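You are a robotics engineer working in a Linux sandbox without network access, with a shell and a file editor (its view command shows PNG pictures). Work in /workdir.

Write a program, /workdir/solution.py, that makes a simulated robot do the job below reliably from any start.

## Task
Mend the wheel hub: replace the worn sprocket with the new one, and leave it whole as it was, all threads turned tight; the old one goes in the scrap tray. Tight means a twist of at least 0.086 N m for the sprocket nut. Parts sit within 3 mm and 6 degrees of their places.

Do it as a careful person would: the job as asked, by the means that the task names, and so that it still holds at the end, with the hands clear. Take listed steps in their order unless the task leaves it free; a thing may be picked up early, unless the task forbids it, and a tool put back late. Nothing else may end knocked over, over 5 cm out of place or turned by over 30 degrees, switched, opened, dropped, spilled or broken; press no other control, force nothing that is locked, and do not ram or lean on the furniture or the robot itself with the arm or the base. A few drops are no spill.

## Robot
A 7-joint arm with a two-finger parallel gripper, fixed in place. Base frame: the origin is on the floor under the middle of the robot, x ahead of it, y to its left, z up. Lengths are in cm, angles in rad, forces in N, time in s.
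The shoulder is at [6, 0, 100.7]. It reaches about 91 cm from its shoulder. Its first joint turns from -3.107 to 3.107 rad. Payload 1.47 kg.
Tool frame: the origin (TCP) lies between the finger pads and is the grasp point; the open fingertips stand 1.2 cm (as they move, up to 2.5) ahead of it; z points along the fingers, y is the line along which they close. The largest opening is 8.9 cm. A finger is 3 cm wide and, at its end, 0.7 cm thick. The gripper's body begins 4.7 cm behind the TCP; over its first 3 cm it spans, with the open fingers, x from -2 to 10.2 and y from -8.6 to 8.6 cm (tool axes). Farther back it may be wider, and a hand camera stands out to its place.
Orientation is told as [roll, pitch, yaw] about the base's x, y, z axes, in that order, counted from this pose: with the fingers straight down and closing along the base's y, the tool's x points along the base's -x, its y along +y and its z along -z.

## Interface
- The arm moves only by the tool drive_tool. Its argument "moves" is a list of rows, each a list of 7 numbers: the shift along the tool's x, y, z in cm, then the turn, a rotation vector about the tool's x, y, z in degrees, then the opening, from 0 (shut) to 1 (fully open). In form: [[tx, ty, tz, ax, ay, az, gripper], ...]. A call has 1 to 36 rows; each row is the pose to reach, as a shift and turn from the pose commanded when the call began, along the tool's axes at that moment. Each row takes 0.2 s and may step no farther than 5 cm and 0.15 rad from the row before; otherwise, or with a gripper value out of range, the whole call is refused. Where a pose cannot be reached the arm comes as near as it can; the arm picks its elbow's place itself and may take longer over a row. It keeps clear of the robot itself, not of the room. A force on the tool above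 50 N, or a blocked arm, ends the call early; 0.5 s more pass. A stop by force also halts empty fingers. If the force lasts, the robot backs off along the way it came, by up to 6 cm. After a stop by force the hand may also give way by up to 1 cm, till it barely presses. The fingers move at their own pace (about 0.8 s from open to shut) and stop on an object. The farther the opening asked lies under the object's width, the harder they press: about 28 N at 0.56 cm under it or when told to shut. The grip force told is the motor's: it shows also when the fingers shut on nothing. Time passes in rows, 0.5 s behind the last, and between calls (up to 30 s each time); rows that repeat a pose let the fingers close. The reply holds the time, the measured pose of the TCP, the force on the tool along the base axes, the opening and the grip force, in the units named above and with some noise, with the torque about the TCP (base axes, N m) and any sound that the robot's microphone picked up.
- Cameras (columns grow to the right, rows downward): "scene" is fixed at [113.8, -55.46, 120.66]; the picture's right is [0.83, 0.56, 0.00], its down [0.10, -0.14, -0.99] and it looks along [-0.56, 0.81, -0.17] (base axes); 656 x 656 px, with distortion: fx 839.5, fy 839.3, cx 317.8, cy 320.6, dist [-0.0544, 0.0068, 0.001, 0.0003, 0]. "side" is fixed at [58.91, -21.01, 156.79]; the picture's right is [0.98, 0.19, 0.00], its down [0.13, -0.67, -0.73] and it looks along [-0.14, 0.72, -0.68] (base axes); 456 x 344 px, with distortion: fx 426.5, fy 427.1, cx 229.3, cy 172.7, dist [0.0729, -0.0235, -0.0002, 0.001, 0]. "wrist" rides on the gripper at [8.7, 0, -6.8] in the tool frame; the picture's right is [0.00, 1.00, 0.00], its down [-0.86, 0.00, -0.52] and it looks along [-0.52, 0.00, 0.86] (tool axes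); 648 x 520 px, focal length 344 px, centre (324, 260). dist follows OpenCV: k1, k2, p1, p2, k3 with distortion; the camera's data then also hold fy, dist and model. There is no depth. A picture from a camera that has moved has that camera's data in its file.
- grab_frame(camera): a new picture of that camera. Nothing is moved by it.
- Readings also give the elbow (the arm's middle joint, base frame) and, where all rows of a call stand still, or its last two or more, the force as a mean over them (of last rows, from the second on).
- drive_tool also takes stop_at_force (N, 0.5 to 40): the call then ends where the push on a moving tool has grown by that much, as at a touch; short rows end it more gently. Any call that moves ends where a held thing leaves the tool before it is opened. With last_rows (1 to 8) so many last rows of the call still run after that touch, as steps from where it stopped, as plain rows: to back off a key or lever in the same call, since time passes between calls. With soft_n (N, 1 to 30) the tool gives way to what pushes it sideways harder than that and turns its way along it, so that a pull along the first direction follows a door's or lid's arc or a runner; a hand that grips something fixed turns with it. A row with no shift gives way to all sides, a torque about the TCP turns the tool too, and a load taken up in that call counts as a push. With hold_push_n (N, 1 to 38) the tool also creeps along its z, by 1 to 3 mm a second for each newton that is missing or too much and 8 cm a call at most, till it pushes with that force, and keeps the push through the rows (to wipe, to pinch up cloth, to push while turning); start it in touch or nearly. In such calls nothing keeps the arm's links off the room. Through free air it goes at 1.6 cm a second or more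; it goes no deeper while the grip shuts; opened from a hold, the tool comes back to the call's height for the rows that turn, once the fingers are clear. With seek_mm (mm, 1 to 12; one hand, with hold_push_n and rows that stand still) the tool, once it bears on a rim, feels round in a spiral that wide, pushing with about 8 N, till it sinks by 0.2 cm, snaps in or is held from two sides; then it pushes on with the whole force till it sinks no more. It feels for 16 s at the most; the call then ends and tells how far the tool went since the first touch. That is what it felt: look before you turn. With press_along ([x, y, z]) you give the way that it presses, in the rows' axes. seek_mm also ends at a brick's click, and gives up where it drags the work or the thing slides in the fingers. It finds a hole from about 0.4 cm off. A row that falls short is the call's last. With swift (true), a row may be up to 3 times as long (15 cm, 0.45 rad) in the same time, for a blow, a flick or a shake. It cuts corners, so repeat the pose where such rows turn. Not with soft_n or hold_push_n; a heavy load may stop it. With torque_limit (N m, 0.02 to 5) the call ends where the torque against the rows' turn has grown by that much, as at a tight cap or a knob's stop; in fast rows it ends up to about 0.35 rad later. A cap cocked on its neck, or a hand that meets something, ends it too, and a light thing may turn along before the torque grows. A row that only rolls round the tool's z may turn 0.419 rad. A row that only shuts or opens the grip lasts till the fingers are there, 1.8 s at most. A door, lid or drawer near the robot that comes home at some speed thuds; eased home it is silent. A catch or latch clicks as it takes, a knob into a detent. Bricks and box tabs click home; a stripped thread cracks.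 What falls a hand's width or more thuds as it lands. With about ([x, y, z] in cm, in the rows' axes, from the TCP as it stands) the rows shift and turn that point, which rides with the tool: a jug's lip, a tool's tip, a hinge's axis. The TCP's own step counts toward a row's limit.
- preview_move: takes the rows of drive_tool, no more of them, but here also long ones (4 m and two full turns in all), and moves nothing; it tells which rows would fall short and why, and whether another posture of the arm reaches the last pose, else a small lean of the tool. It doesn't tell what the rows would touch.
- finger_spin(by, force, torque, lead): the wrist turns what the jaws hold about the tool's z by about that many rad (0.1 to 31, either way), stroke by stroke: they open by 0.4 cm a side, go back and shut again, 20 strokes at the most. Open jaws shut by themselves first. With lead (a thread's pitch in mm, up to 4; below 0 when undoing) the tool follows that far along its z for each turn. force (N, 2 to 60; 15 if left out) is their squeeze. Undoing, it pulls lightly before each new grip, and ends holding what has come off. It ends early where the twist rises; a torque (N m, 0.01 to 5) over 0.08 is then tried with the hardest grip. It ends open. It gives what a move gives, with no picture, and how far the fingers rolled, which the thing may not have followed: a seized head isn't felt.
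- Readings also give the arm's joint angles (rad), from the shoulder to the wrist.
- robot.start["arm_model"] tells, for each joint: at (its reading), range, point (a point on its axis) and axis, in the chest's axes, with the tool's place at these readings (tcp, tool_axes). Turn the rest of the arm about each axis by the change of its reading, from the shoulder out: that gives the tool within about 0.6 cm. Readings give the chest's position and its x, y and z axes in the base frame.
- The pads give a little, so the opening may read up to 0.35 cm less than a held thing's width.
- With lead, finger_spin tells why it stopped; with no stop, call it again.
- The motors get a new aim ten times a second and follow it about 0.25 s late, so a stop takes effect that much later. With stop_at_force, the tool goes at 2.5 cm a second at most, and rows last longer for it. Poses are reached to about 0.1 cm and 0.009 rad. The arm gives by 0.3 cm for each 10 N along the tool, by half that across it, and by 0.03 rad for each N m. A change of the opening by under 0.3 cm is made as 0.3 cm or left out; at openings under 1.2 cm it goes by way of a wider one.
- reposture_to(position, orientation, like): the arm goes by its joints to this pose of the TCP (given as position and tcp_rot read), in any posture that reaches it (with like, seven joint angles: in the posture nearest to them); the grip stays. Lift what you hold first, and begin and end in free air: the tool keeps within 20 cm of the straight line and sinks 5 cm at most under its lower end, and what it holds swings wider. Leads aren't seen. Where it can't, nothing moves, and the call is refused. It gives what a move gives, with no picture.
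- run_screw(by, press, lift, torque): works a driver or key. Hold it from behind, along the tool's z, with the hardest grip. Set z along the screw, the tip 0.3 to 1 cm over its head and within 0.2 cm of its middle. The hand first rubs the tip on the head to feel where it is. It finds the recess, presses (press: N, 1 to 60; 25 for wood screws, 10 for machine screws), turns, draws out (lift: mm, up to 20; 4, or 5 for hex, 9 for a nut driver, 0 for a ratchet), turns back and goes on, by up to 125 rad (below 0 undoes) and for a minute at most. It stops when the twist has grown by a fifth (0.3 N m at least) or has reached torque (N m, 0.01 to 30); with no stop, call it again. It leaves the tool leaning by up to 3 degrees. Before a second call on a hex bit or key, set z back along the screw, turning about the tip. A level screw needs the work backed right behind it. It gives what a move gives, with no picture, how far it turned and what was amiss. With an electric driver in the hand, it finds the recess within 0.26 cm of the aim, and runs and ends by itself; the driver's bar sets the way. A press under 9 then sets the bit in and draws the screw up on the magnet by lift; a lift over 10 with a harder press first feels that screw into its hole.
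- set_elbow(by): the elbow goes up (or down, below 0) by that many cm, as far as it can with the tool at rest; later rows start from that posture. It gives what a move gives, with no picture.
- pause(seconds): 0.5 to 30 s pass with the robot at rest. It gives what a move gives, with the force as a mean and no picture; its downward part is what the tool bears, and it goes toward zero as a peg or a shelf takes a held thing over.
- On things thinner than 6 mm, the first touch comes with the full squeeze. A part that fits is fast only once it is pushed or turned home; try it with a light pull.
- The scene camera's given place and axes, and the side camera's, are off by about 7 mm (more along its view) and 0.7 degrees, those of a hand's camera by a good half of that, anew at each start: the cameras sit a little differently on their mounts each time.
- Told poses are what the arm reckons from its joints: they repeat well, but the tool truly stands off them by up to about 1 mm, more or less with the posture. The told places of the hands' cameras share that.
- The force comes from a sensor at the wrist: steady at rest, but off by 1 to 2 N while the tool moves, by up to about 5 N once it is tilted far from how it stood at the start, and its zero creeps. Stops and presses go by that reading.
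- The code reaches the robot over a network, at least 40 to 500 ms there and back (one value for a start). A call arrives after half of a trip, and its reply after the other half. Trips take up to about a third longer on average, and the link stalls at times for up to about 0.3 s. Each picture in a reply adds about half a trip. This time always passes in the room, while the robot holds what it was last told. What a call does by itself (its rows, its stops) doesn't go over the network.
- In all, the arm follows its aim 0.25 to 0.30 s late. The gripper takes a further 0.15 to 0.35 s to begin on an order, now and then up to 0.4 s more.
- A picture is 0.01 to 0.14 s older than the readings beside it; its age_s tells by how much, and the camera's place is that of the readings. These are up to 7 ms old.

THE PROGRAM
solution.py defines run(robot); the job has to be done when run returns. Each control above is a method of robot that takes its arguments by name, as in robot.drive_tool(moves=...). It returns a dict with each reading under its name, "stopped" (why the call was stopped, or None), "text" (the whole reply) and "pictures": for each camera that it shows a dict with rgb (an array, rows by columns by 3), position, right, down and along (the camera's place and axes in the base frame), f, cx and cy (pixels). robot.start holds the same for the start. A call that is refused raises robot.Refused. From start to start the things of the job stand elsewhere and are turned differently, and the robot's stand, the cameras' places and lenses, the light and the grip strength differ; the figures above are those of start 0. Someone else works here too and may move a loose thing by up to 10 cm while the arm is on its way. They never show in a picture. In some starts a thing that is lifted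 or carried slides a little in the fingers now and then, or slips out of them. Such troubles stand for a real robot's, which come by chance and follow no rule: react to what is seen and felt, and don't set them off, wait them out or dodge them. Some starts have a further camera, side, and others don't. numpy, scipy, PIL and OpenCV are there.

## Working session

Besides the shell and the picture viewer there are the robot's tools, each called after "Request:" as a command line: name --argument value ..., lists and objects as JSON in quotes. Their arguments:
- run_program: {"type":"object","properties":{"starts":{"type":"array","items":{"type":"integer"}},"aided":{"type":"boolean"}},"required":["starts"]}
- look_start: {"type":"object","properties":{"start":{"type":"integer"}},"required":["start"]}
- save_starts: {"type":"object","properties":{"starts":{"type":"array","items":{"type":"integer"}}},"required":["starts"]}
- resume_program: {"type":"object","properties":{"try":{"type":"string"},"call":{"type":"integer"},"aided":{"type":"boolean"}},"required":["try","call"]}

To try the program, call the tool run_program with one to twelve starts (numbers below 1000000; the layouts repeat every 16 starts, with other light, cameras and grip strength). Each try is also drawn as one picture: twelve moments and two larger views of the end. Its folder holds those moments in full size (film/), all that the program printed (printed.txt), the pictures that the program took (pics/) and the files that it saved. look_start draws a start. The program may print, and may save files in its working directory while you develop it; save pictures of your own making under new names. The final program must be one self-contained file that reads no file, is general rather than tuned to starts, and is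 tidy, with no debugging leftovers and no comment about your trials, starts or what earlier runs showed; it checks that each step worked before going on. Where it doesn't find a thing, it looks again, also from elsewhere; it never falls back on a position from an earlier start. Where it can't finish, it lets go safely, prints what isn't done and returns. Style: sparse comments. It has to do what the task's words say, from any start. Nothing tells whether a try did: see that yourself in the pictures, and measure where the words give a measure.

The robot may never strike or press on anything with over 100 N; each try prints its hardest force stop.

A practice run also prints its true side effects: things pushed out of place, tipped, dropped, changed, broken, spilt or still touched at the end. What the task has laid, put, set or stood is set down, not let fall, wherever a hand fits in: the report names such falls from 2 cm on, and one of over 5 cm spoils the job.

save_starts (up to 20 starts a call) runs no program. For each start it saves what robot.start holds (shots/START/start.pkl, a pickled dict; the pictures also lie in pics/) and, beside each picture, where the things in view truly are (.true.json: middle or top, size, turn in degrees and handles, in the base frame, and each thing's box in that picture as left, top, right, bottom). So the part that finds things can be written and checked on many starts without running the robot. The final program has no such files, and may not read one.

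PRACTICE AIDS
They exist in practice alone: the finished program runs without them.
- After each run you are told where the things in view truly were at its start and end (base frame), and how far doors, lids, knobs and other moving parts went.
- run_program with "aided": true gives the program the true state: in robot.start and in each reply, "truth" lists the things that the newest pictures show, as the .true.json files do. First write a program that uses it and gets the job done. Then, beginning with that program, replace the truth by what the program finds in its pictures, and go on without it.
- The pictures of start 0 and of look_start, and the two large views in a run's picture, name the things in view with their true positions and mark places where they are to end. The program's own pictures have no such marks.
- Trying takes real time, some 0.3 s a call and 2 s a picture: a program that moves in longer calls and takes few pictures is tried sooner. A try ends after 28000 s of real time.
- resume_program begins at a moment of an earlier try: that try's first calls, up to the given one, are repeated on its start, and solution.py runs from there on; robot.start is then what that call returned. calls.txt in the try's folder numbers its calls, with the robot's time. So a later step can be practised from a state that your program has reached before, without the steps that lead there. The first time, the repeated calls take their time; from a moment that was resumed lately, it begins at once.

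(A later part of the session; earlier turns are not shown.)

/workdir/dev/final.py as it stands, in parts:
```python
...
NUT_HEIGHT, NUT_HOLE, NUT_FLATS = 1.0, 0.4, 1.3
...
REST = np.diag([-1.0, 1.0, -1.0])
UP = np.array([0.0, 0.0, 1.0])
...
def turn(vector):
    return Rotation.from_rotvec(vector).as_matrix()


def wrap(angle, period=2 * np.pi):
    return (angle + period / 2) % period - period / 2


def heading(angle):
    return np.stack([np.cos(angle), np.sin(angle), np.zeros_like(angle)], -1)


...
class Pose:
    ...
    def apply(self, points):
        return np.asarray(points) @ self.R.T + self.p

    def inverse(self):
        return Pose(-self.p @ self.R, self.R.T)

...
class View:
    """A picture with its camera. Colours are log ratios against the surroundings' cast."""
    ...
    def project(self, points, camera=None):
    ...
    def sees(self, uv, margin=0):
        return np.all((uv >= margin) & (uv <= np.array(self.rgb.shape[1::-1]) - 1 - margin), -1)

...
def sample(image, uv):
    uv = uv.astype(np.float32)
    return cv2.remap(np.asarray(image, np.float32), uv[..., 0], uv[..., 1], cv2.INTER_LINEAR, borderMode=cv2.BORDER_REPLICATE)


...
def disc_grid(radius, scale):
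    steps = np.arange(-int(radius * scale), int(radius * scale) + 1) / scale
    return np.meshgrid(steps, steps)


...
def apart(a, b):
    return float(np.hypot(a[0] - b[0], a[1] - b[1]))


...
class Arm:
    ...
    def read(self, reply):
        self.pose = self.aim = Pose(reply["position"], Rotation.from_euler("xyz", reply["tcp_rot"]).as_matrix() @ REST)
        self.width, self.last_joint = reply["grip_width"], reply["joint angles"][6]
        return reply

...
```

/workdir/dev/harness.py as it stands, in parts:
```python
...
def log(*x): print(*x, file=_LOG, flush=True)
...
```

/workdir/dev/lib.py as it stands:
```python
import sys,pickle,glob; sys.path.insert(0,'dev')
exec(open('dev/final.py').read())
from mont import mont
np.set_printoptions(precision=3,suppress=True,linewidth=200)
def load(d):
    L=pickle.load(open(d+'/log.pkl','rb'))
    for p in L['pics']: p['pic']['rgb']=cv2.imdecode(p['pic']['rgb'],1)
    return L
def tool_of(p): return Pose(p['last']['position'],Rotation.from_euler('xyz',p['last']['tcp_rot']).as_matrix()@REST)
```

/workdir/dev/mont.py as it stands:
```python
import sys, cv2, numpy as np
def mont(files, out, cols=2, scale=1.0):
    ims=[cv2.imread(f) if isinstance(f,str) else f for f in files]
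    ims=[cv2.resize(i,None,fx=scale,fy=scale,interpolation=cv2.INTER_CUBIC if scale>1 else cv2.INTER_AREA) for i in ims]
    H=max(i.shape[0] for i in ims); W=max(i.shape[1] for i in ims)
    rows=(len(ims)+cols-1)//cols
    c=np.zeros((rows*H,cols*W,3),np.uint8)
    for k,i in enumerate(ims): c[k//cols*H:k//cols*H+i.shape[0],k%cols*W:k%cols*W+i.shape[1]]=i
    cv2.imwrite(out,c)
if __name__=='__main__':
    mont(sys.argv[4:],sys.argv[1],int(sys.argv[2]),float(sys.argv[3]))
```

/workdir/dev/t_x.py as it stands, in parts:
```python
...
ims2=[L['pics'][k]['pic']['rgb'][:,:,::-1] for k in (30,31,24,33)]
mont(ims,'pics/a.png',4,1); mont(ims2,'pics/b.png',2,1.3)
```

```bash
cd /workdir; for r in 208 209 210 211; do echo == $r; grep -h "DEPTH\|DROP" runs/014_start$r/log.txt | sed -e "s/'name': 'sprocket nut', //; s/'size'[^]]*], //; s/, 'box.*//" | cut -c1-170; done
```

```text
== 208
DEPTH -0.3490137554840942
DROP 1 9.2 [66.881 14.135 80.039] {'centre': [64.6, 17.4, 80.5], 'yaw': -178.0, 'tilt': 0, 'foot_top_z': [80.0, 81.1]}
DROP 2 3.0 [63.014 12.523 80.039] {'centre': [63.1, 12.5, 80.5], 'yaw': -138.0, 'tilt': 0, 'foot_top_z': [80.0, 81.0]}
DROP 3 moving [66.881 14.135 80.039] {'centre': [60.6, 22.1, 90.3], 'yaw': -127.0, 'tilt': 0, 'foot_top_z': [89.8, 90.9]}
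DROP 4 3.9 [63.014 12.523 80.039] {'centre': [63.1, 11.9, 80.5], 'yaw': -138.0, 'tilt': 0, 'foot_top_z': [80.0, 81.0]}
DROP 5 9.9 [66.881 14.135 80.039] {'centre': [77.2, 16.3, 80.5], 'yaw': 175.0, 'tilt': 0, 'foot_top_z': [80.0, 81.1]}
DROP 6 moving [63.014 12.523 80.039] {'centre': [59.0, 22.3, 90.3], 'yaw': 176.0, 'tilt': 0, 'foot_top_z': [89.8, 90.9]}
DROP 7 4.8 [66.881 14.135 80.039] {'centre': [69.7, 14.0, 80.5], 'yaw': 156.0, 'tilt': 0, 'foot_top_z': [80.0, 81.0]}
DROP 8 6.5 [63.014 12.523 80.039] {'centre': [63.1, 12.2, 80.5], 'yaw': 174.0, 'tilt': 0, 'foot_top_z': [80.0, 81.0]}
DROP 9 moving [66.881 14.135 80.039] {'centre': [63.3, 19.2, 80.5], 'yaw': -172.0, 'tilt': 0, 'foot_top_z': [80.0, 81.1]}
DROP 10 9.6 [63.014 12.523 80.039] {'centre': [63.5, 12.5, 80.8], 'yaw': 166.0, 'tilt': 103, 'foot_top_z': [79.5, 82.0]}
DROP 11 12.6 [66.881 14.135 80.039] {'centre': [66.1, 19.0, 80.5], 'yaw': 149.0, 'tilt': 0, 'foot_top_z': [80.0, 81.0]}
== 209
DEPTH -0.3129911712142359
DROP 1 6.8 [ 41.422 -37.085  80.013] {'centre': [41.4, -37.0, 80.5], 'yaw': 164.0, 'tilt': 0, 'foot_top_z': [80.0, 81.0]}
DROP 2 9.9 [ 37.636 -35.29   80.013] {'centre': [37.6, -35.3, 80.5], 'yaw': 162.0, 'tilt': 0, 'foot_top_z': [80.0, 81.0]}
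DROP 3 moving [ 41.422 -37.085  80.013] {'centre': [45.7, -29.9, 80.8], 'yaw': -23.0, 'tilt': 103, 'foot_top_z': [79.5, 82.0]}
DROP 4 9.1 [ 37.636 -35.29   80.013] {'centre': [35.9, -34.5, 80.5], 'yaw': -95.0, 'tilt': 180, 'foot_top_z': [80.0, 81.0]}
DROP 5 4.7 [ 41.422 -37.085  80.013] {'centre': [41.3, -37.1, 80.5], 'yaw': -94.0, 'tilt': 180, 'foot_top_z': [80.0, 81.0]}
DROP 6 moving [ 37.636 -35.29   80.013] {'centre': [42.1, -34.4, 80.5], 'yaw': 167.0, 'tilt': 0, 'foot_top_z': [80.0, 81.1]}
DROP 7 3.5 [ 41.422 -37.085  80.013] {'centre': [45.2, -31.2, 80.7], 'yaw': -139.0, 'tilt': 14, 'foot_top_z': [79.9, 81.5]}
DROP 8 5.9 [ 37.636 -35.29   80.013] {'centre': [37.8, -35.5, 80.5], 'yaw': 162.0, 'tilt': 0, 'foot_top_z': [80.0, 81.0]}
== 210
DEPTH -0.2559492119962812
DROP 1 9.9 [ 41.462 -27.171  79.996] {'centre': [43.4, -28.8, 80.8], 'yaw': -49.0, 'tilt': 103, 'foot_top_z': [79.5, 82.0]}
DROP 2 8.5 [ 37.676 -25.376  79.996] {'centre': [-53.7, -40.7, 0.5], 'yaw': 151.0, 'tilt': 180, 'foot_top_z': [0.0, 1.1]}
== 211
DEPTH -0.2513335562140355
DROP 1 8.2 [70.525  3.533 80.021] {'centre': [70.5, 3.5, 80.5], 'yaw': -147.0, 'tilt': 0, 'foot_top_z': [80.0, 81.0]}
DROP 2 10.8 [66.658  1.921 80.021] {'centre': [66.5, 1.9, 80.5], 'yaw': -159.0, 'tilt': 0, 'foot_top_z': [80.0, 81.1]}
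DROP 3 moving [70.525  3.533 80.021] {'centre': [66.4, 15.4, 88.9], 'yaw': -136.0, 'tilt': 78, 'foot_top_z': [87.6, 90.2]}
DROP 4 4.6 [66.658  1.921 80.021] {'centre': [66.3, 3.5, 80.5], 'yaw': -149.0, 'tilt': 0, 'foot_top_z': [80.0, 81.1]}
DROP 5 10.1 [70.525  3.533 80.021] {'centre': [72.0, 11.6, 80.5], 'yaw': 133.0, 'tilt': 180, 'foot_top_z': [80.0, 81.1]}
DROP 6 moving [66.658  1.921 80.021] {'centre': [65.7, -2.6, 80.8], 'yaw': 121.0, 'tilt': 103, 'foot_top_z': [79.5, 82.0]}
DROP 7 9.1 [70.525  3.533 80.021] {'centre': [62.4, 10.5, 81.6], 'yaw': -163.0, 'tilt': 100, 'foot_top_z': [80.5, 82.6]}
```

```bash
cd /workdir; cat > dev/nutset.py <<'E'
exec(open('dev/lib.py').read())
def nutset(dirs):
    out=[]
    for d in dirs:
        L=load(d); hub=Pose(*L['hub'])
        for i,p in enumerate(L['pics']):
            if 'measure' in p['where'] or 'find_hub' in p['where']: continue
            for t in p['truth'] or []:
                if t['name']=='sprocket nut' and abs(apart(t['centre'],hub.p)-4.1)>0.3:
                    out.append((d,L,i,p,t))
    return out
def crop(v,c,r=1.9,n=120):
    uv=v.project(np.array(c,float)); s=r*v.focal[0]/np.linalg.norm(v.camera.inverse().apply(c)[2])
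    M=np.array([[n/2/s,0,n/2-uv[0]*n/2/s],[0,n/2/s,n/2-uv[1]*n/2/s]])
    return cv2.warpAffine(v.rgb,M,(n,n),flags=cv2.INTER_CUBIC).clip(0,255).astype(np.uint8)[...,::-1].copy()
E
cat > /tmp/v.py <<'E'
exec(open('dev/nutset.py').read())
S=nutset(sorted(glob.glob('runs/014*')))
seen={}; ims=[]
for d,L,i,p,t in S:
    if t['tilt']<30: continue
    key=(d,tuple(np.round(np.array(t['centre'])/1.5)))
    seen[key]=seen.get(key,0)+1
    if seen[key]>6: continue
    v=View(p['pic'],L['mount'],L['cast'])
    im=crop(v,t['centre']); cv2.putText(im,f"{d[-3:]}#{i} t{t['tilt']} y{t['yaw']:.0f}",(1,10),0,0.33,(0,255,255)); ims.append(im)
print(len(ims)); mont(ims,'pics/a.png',11,1.0)
E
python3 /tmp/v.py
```

```text
65
```

View /workdir/pics/a.png

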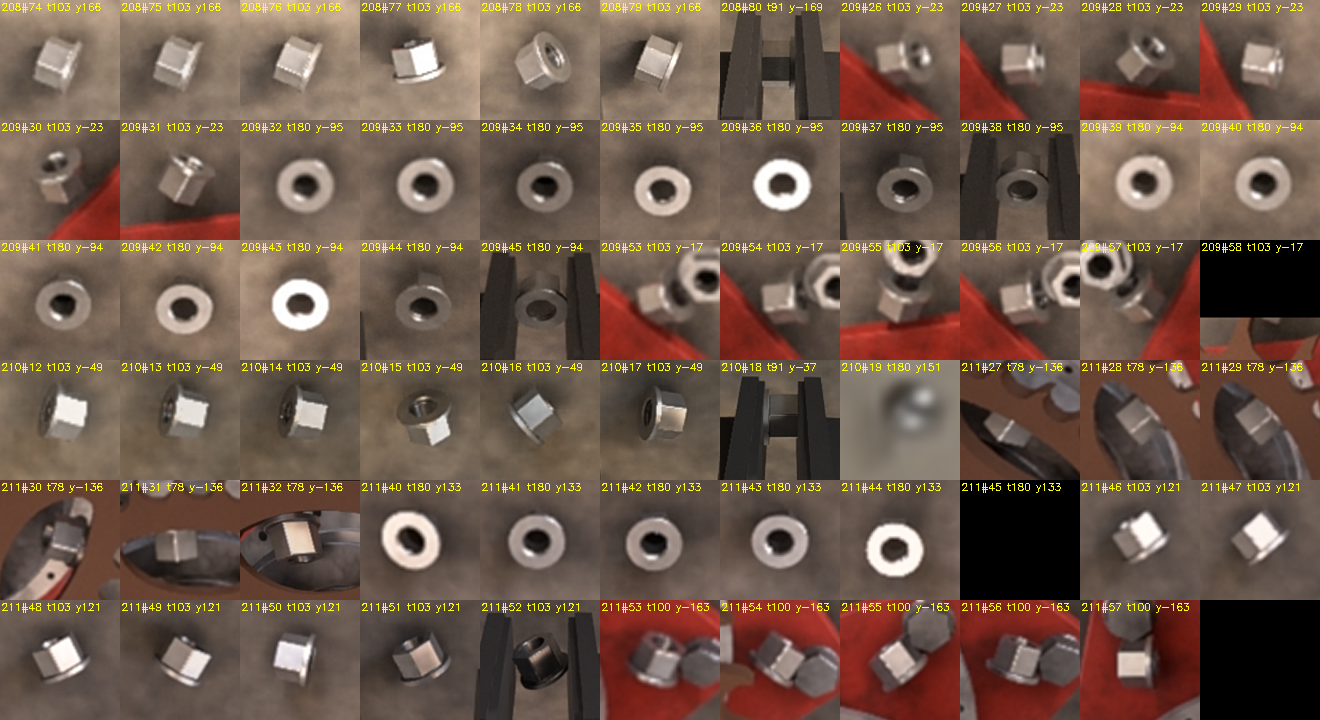

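```bash
cd /workdir; cat > /tmp/v.py <<'E'
exec(open('dev/nutset.py').read())
S=nutset(sorted(glob.glob('runs/014*')))
ims=[]
for d,L,i,p,t in S:
    if (d[-3:],i) in [('208',79),('208',78),('210',17),('209',37),('211',51),('208',77),('208',17),('209',17)]:
        v=View(p['pic'],L['mount'],L['cast']); ims.append(crop(v,t['centre'],1.3,300))
L=load('runs/013_start205')
big=[L['pics'][i]['pic']['rgb'][...,::-1] for i in (26,29)]
mont(ims,'pics/a.png',4,1.0); a=cv2.imread('pics/a.png'); b=np.hstack(big)
c=np.zeros((a.shape[0]+b.shape[0],max(a.shape[1],b.shape[1]),3),np.uint8); c[:a.shape[0],:a.shape[1]]=a; c[a.shape[0]:,:b.shape[1]]=b; cv2.imwrite('pics/a.png',c)
E
python3 /tmp/v.py
```

```text
(no output)
```

View /workdir/pics/a.png

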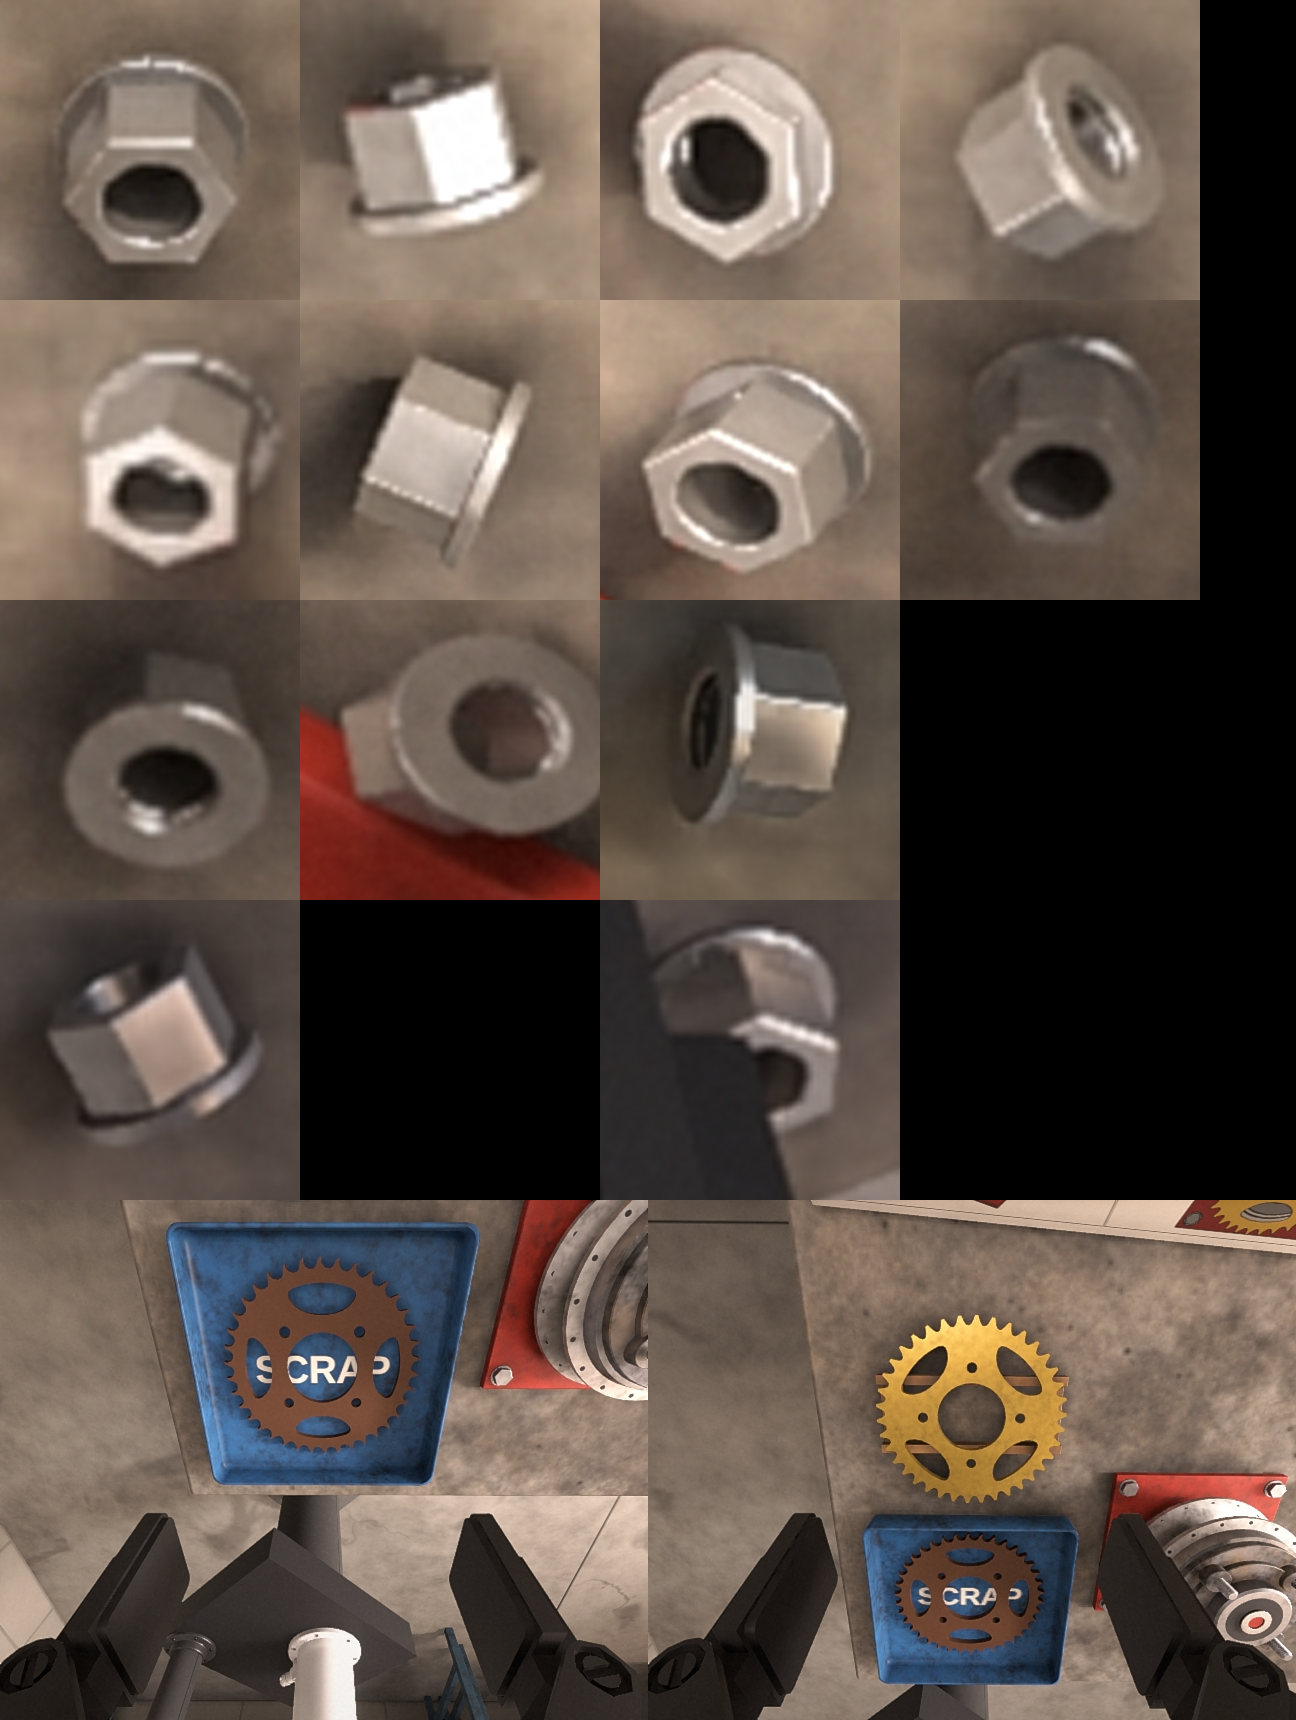

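```bash
cd /workdir; cat > dev/n2.py <<'E'
FLANGE, FLANGE_THICK = 0.85, 0.15


def nut_model():
    """Points on a nut's edges, their tangents and lengths. The frame lies in its middle, the flange below, a flat on x."""
    t = (np.arange(30) + 0.5) * np.pi / 15 - np.pi / 6
    ring, flat = heading(t), heading(t - wrap(t, np.pi / 3))
    hexagon = ring * NUT_FLATS / 2 / np.sum(ring * flat, 1, keepdims=True)
    top, neck = NUT_HEIGHT / 2, FLANGE_THICK - NUT_HEIGHT / 2
    loops = [(hexagon, flat, top), (hexagon, flat, neck), (FLANGE * ring, ring, neck), (FLANGE * ring, ring, -top),
             (NUT_HOLE * ring, ring, top), (NUT_HOLE * ring, ring, -top)]
    points = [loop + z * UP for loop, _, z in loops]
    strokes = [np.cross(UP, normal) * np.linalg.norm(loop[1] - loop[0]) for loop, normal, _ in loops]
    for z in np.linspace(neck, top, 11)[1::2]:
        points.append(NUT_FLATS / np.sqrt(3) * heading(np.pi / 6 + np.arange(6) * np.pi / 3) + z * UP)
        strokes.append(np.tile((top - neck) / 5 * UP, (6, 1)))
    return np.vstack(points), np.vstack(strokes)


NUT_POINTS, NUT_STROKES = nut_model()


def visible_edges(eye):
    rays = NUT_POINTS[:, None] + np.arange(0.1, 2, 0.1)[:, None] * eye / np.linalg.norm(eye)
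    x, y, z = np.moveaxis(rays, 2, 0)
    in_hexagon = np.maximum(np.abs(x), np.abs(x) / 2 + np.abs(y) * np.sqrt(0.75)) < NUT_FLATS / 2 - 0.01
    in_flange = (np.hypot(x, y) < FLANGE - 0.01) & (z < FLANGE_THICK - NUT_HEIGHT / 2 - 0.01)
    return ~np.any((np.abs(z) < NUT_HEIGHT / 2 - 0.01) & (in_hexagon | in_flange), 1)


def edge_field(view, g0=0.05, s0=0.7, s1=0.8):
    grey = cv2.GaussianBlur(np.log(view.rgb.mean(2) + 12), (0, 0), s0)
    dx, dy = cv2.Sobel(grey, -1, 1, 0) / 8, cv2.Sobel(grey, -1, 0, 1) / 8
    field = np.dstack([dy * dy - dx * dx, -2 * dx * dy]) / (dx * dx + dy * dy + g0 ** 2)[..., None]
    return cv2.GaussianBlur(field, (0, 0), s1)


def nut_scores(view, pose, shifts):
    """How well the picture's edges follow those of a nut at the pose, for each shift of it."""
    shown = visible_edges(pose.inverse().apply(view.camera.p))
    uv = view.project(pose.apply(NUT_POINTS[shown]))
    stroke = (view.project(pose.apply(NUT_POINTS[shown] + NUT_STROKES[shown])) - uv) @ [1, 1j]
    moved = view.project(pose.p + shifts) - view.project(pose.p)
    wanted = stroke ** 2 / np.abs(stroke) / np.abs(stroke).sum()
    field = sample(view.field, moved[:, None] + uv)
    return field[..., 0] @ wanted.real + field[..., 1] @ wanted.imag


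def resting_turns():
    upright = [turn(yaw * UP) for yaw in np.arange(4) * np.pi / 12]
    lying = [turn(yaw * UP) @ turn([0, 1.8, 0]) for yaw in np.arange(24) * np.pi / 12]
    return upright + [R @ REST for R in upright] + lying


def grid(half, step, heights=(0,)):
    x, y = disc_grid(half, 1 / step)
    return np.array([[a, b, z] for z in heights for a, b in zip(x.ravel(), y.ravel())])


def match_nut(views, point, shifts):
    best = (-1, None)
    for R in resting_turns():
        scores = np.mean([nut_scores(view, Pose(point, R), shifts) for view in views], 0)
        if scores.max() > best[0]:
            best = (scores.max(), Pose(point + shifts[np.argmax(scores)], R))
    return best
E
cat > /tmp/v.py <<'E'
exec(open('dev/nutset.py').read()); exec(open('dev/n2.py').read())
import time
S=nutset(sorted(glob.glob('runs/014*')))
def draw(v,pose,c,n=120,r=1.6):
    im=crop(v,c,r,n); uv0=v.project(np.array(c,float)); s=r*v.focal[0]/v.camera.inverse().apply(c)[2]
    sh=visible_edges(pose.inverse().apply(v.camera.p))
    for u in (v.project(pose.apply(NUT_POINTS[sh]))-uv0)*n/2/s+n/2: cv2.circle(im,(int(u[0]),int(u[1])),0,(0,255,0))
    return im
seen={}; ims=[]; t0=time.time(); up=[]
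for d,L,i,p,t in S:
    key=(d,tuple(np.round(np.array(t['centre'])/1.5)))
    seen[key]=seen.get(key,0)+1
    if seen[key]>6 or p['last']['grip_width']<2: continue
    v=View(p['pic'],L['mount'],L['cast']); v.field=edge_field(v); c=np.array(t['centre'])
    if not v.sees(v.project(c),20): continue
    sc,pose=match_nut([v],c,grid(0.6,0.08))
    if t['tilt']<30: up.append((sc,pose.R[2,2]>0.9,np.linalg.norm(pose.p-c))); continue
    im=draw(v,pose,c); cv2.putText(im,f"{d[-3:]}#{i} {sc:.2f}",(1,10),0,0.36,(0,255,255)); ims.append(im)
print(len(ims),len(up),time.time()-t0); mont(ims,'pics/a.png',11,1.0)
up=np.array(up); print(np.percentile(up[:,0],[0,5,25,50,75]),up[:,1].mean(),np.percentile(up[:,2],[50,90,100]))
E
python3 /tmp/v.py
```

```text
46 94 5.772002458572388
[0.31  0.447 0.516 0.562 0.6  ] 0.9468085106382979 [0.179 0.226 0.33 ]
```

View /workdir/pics/a.png

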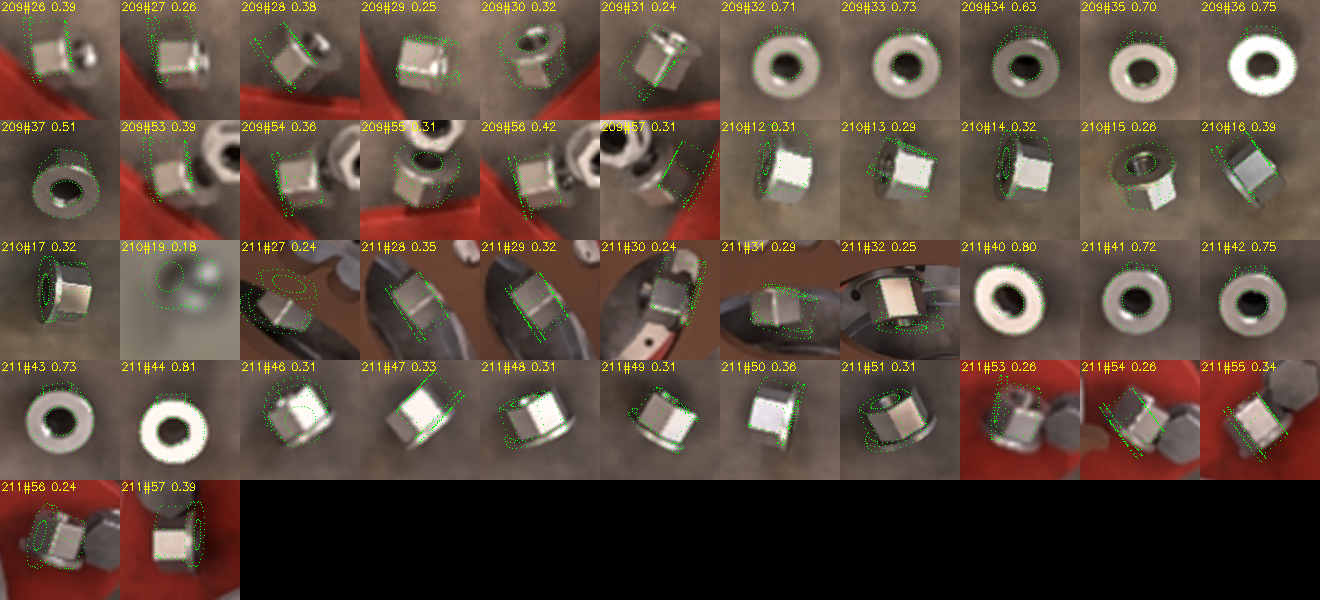

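```bash
cd /workdir; cat >> dev/n2.py <<'E'


def edge_field(view, g0=0.03, s0=0.5, s1=0.8, tint=2.0):
    logs = cv2.GaussianBlur(np.log(view.rgb + 12), (0, 0), s0)
    grey = logs.mean(2, keepdims=True)
    layers = np.dstack([grey, tint * cv2.GaussianBlur(logs - grey, (0, 0), 0.8)])
    dx, dy = cv2.Sobel(layers, -1, 1, 0) / 8, cv2.Sobel(layers, -1, 0, 1) / 8
    xx, yy, xy = (cv2.GaussianBlur(np.sum(a * b, 2), (0, 0), 0.6) for a, b in ((dx, dx), (dy, dy), (dx, dy)))
    field = np.dstack([yy - xx, -2 * xy]) / (xx + yy + g0 ** 2)[..., None]
    return cv2.GaussianBlur(field, (0, 0), s1)


def polish_nut(views, pose):
    score = 0
    for size in (2.0, 1.0, 1.0, 0.5, 0.5):
        shifts = size * grid(0.041, 0.04, (-0.04, 0, 0.04))
        for axis in np.eye(3):
            options = [Pose(pose.p, turn(a * size * axis) @ pose.R) for a in (0, -0.06, 0.06)]
            scores = np.array([np.mean([nut_scores(view, option, shifts) for view in views], 0) for option in options])
            i, j = np.unravel_index(np.argmax(scores), scores.shape)
            score, pose = scores[i, j], Pose(pose.p + shifts[j], options[i].R)
    return score, pose
E
cat > dev/t_nut2.py <<'E'
exec(open('dev/nutset.py').read()); exec(open('dev/n2.py').read())
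import time
S=nutset(sorted(glob.glob('runs/014*')))
def draw(v,pose,c,n=120,r=1.6):
    im=crop(v,c,r,n); uv0=v.project(np.array(c,float)); s=r*v.focal[0]/v.camera.inverse().apply(c)[2]
    sh=visible_edges(pose.inverse().apply(v.camera.p))
    for u in (v.project(pose.apply(NUT_POINTS[sh]))-uv0)*n/2/s+n/2: cv2.circle(im,(int(u[0]),int(u[1])),0,(0,255,0))
    return im
G={}
for d,L,i,p,t in S:
    if p['last']['grip_width']<2 or t['centre'][2]<70: continue
    v=View(p['pic'],L['mount'],L['cast']); c=np.array(t['centre']); v.i=i
    if not v.sees(v.project(c),20) or np.linalg.norm(v.camera.p-c)>32: continue
    g=G.setdefault((d[-3:],tuple(c),t['tilt']),[])
    if len(g)<6: g.append(v)
G={k:g for k,g in G.items() if len(g)>=4}
E
cat > /tmp/v.py <<'E'
exec(open('dev/t_nut2.py').read())
ims=[]
for (d,c,tilt),vs in G.items():
    if tilt<10: continue
    for v in vs: v.field=edge_field(v)
    c=np.array(c); t0=time.time()
    sc,pose=match_nut(vs[1:5],c,grid(0.5,0.1,(-0.2,0,0.2))); s2,pose=polish_nut(vs[1:5],pose)
    print(d,tilt,f"{sc:.2f} {s2:.2f}",pose.p-c,f"{np.degrees(np.arccos(pose.R[2,2])):.0f} {time.time()-t0:.1f}s")
    row=[]
    for v in vs:
        im=draw(v,pose,c,108); cv2.putText(im,f"{d}#{v.i} {nut_scores(v,pose,np.zeros((1,3)))[0]:.2f}",(1,10),0,0.36,(0,255,255)); row.append(im)
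    ims+=row+[row[0]*0]*(6-len(row))
mont(ims,'pics/a.png',12,1.0)
E
python3 /tmp/v.py
```

```text
208 103 0.46 0.56 [-0.16  0.04 -0.04] 102 0.2s
209 103 0.40 0.47 [-0.58  0.48  0.44] 107 0.2s
209 180 0.78 0.81 [-0.18 -0.04  0.08] 165 0.2s
209 180 0.75 0.80 [-0.12 -0.04  0.08] 163 0.2s
209 14 0.68 0.77 [ 0.   -0.14  0.  ] 12 0.2s
209 103 0.40 0.50 [-0.12  0.56 -0.58] 111 0.2s
210 103 0.38 0.50 [ 0.1  -0.12 -0.04] 103 0.2s
211 78 0.38 0.46 [-0.08  0.06  0.1 ] 105 0.2s
211 77 0.25 0.26 [-0.1   0.38  0.08] 111 0.2s
211 180 0.82 0.87 [0.06 0.14 0.14] 166 0.2s
211 103 0.39 0.53 [0.18 0.02 0.02] 102 0.2s
211 100 0.43 0.54 [ 0.04  0.06 -0.06] 92 0.2s
```

View /workdir/pics/a.png

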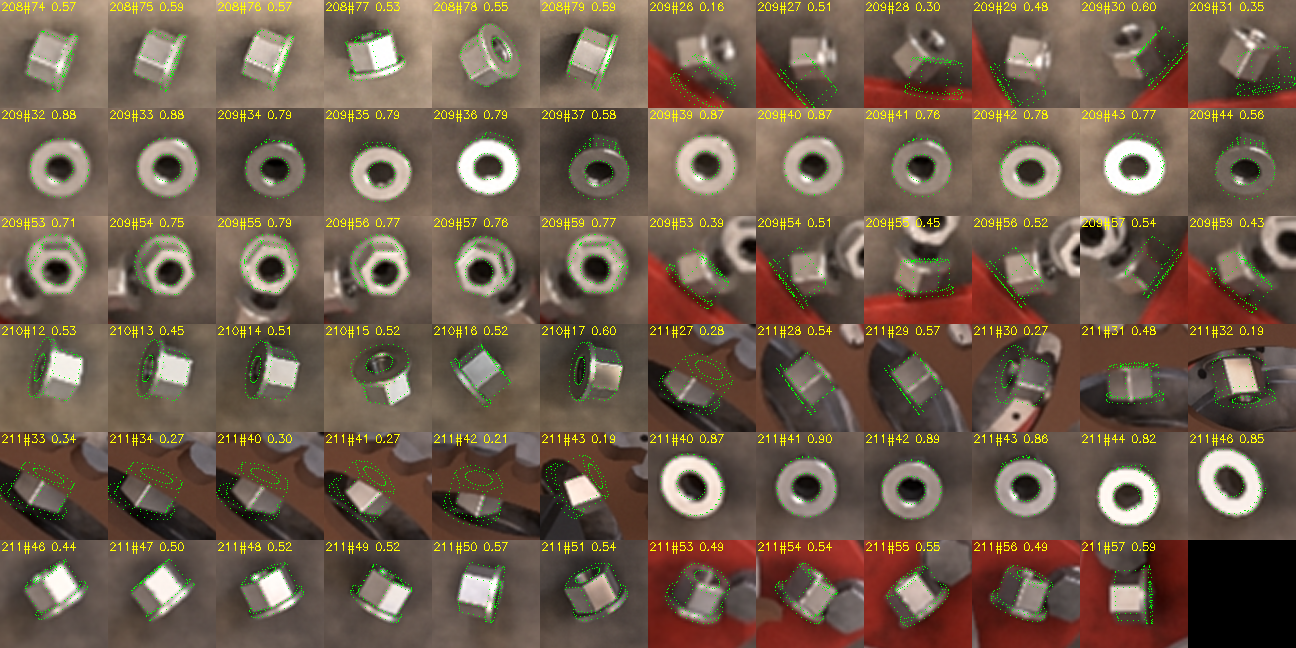

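```bash
cd /workdir; cat >> dev/n2.py <<'E'


def nut_scores(view, pose, shifts):
    """How well the picture's edges follow those of a nut at the pose, in all directions, for each shift of it."""
    shown = visible_edges(pose.inverse().apply(view.camera.p))
    uv = view.project(pose.apply(NUT_POINTS[shown]))
    stroke = (view.project(pose.apply(NUT_POINTS[shown] + NUT_STROKES[shown])) - uv) @ [1, 1j]
    moved = view.project(pose.p + shifts) - view.project(pose.p)
    wanted = (stroke / np.abs(stroke)) ** 2
    field = sample(view.field, moved[:, None] + uv)
    agreement = field[..., 0] * wanted.real + field[..., 1] * wanted.imag
    weights = np.abs(stroke)[:, None] * np.maximum((wanted[:, None] * 1j ** np.arange(4)).real, 0) ** 2
    weights /= weights.sum(0) + SOFT * weights.sum()
    return np.maximum(agreement @ weights, 0.02).prod(1) ** 0.25 * (1 + 4 * SOFT)
SOFT = 0.0

def polish_nut(views, pose):
    for size in (0.08, 0.05, 0.03, 0.02):
        shifts = grid(1.01 * size, size, (-size, 0, size))
        options = [Pose(pose.p, turn(a * size * UP) @ pose.R) for a in (0, -1.2, 1.2)]
        scores = np.array([np.mean([nut_scores(view, option, shifts) for view in views], 0) for option in options])
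        i, j = np.unravel_index(np.argmax(scores), scores.shape)
        pose = Pose(pose.p + shifts[j], options[i].R)
    return scores.max(), pose

def match_all(views, point, shifts):
    out=[]
    for R in resting_turns():
        scores = np.mean([nut_scores(view, Pose(point, R), shifts) for view in views], 0)
        out.append((scores.max(), Pose(point + shifts[np.argmax(scores)], R)))
    return sorted(out,key=lambda m:-m[0])
E
cat > /tmp/v.py <<'E'
exec(open('dev/t_nut2.py').read())
ims=[]
for (d,c,tilt),vs in G.items():
    for v in vs: v.field=edge_field(v)
    c=np.array(c); t0=time.time()
    M=match_all(vs[1:5],c,grid(0.9,0.1,(-0.2,0,0.2)))
    P=sorted([polish_nut(vs[1:5],m[1]) for m in M[:10]],key=lambda m:-m[0]); s2,pose=P[0]
    other=max([s for s,q in P if q.R[:,2]@pose.R[:,2]<0.85],default=0)
    print(d,tilt,f"{M[0][0]:.2f} {s2:.2f} other {other:.2f}",pose.p-c,f"{np.degrees(np.arccos(pose.R[2,2])):.0f} {time.time()-t0:.1f}s")
    if tilt<10 or tilt==180: continue
    row=[]
    for v in vs:
        im=draw(v,pose,c,108); cv2.putText(im,f"{d}#{v.i} {nut_scores(v,pose,np.zeros((1,3)))[0]:.2f}",(1,10),0,0.36,(0,255,255)); row.append(im)
    ims+=row+[row[0]*0]*(6-len(row))
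mont(ims,'pics/a.png',12,1.0)
E
python3 /tmp/v.py
```

```text
208 0 0.69 0.74 other 0.58 [-0.16  0.06 -0.04] 0 0.6s
208 0 0.70 0.74 other 0.56 [-0.15  0.04  0.02] 0 0.6s
208 0 0.68 0.72 other 0.60 [-0.18  0.04  0.  ] 0 0.5s
208 0 0.70 0.74 other 0.59 [-0.14  0.04 -0.01] 0 0.5s
208 0 0.71 0.73 other 0.53 [-0.13  0.1   0.  ] 0 0.6s
208 0 0.74 0.76 other 0.63 [-0.11  0.07  0.03] 0 0.6s
208 0 0.70 0.72 other 0.57 [-0.1   0.09  0.  ] 0 0.5s
208 0 0.71 0.74 other 0.57 [-0.15  0.03 -0.1 ] 0 0.6s
208 0 0.67 0.69 other 0.60 [-0.2  -0.03 -0.05] 0 0.5s
208 103 0.40 0.44 other 0.34 [-0.15  0.05 -0.01] 103 0.5s
208 0 0.67 0.68 other 0.59 [-0.11  0.03 -0.01] 0 0.5s
209 0 0.66 0.69 other 0.54 [-0.05 -0.14 -0.02] 0 0.5s
209 0 0.69 0.72 other 0.57 [-0.08 -0.16  0.02] 0 0.5s
209 103 0.28 0.30 other 0.25 [-0.15 -0.08  0.08] 103 0.5s
209 180 0.78 0.78 other 0.54 [-0.1  -0.13  0.05] 180 0.5s
209 180 0.75 0.77 other 0.52 [-0.02 -0.15  0.05] 180 0.5s
209 0 0.70 0.71 other 0.58 [-0.01 -0.13  0.  ] 0 0.5s
209 14 0.69 0.71 other 0.70 [ 0.   -0.14 -0.38] 180 0.5s
209 103 0.30 0.32 other 0.31 [ 0.34  0.02 -0.13] 103 0.5s
209 0 0.68 0.71 other 0.56 [-0.05 -0.07 -0.02] 0 0.5s
210 103 0.36 0.36 other 0.32 [ 0.12 -0.12  0.02] 103 0.5s
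211 0 0.67 0.69 other 0.54 [0.18 0.1  0.08] 0 0.5s
211 0 0.73 0.77 other 0.62 [0.17 0.09 0.07] 0 0.5s
211 0 0.65 0.67 other 0.44 [ 0.15  0.1  -0.01] 0 0.5s
211 78 0.26 0.29 other 0.27 [0.52 0.79 0.38] 180 0.5s
211 77 0.14 0.16 other 0.14 [0.48 0.8  0.38] 180 0.5s
211 0 0.70 0.74 other 0.59 [0.18 0.04 0.06] 0 0.5s
211 180 0.82 0.83 other 0.62 [0.17 0.12 0.15] 180 0.5s
211 103 0.37 0.41 other 0.37 [ 0.27 -0.2  -0.13] 103 0.5s
211 100 0.41 0.43 other 0.38 [-0.02 -0.03 -0.02] 103 0.5s
```

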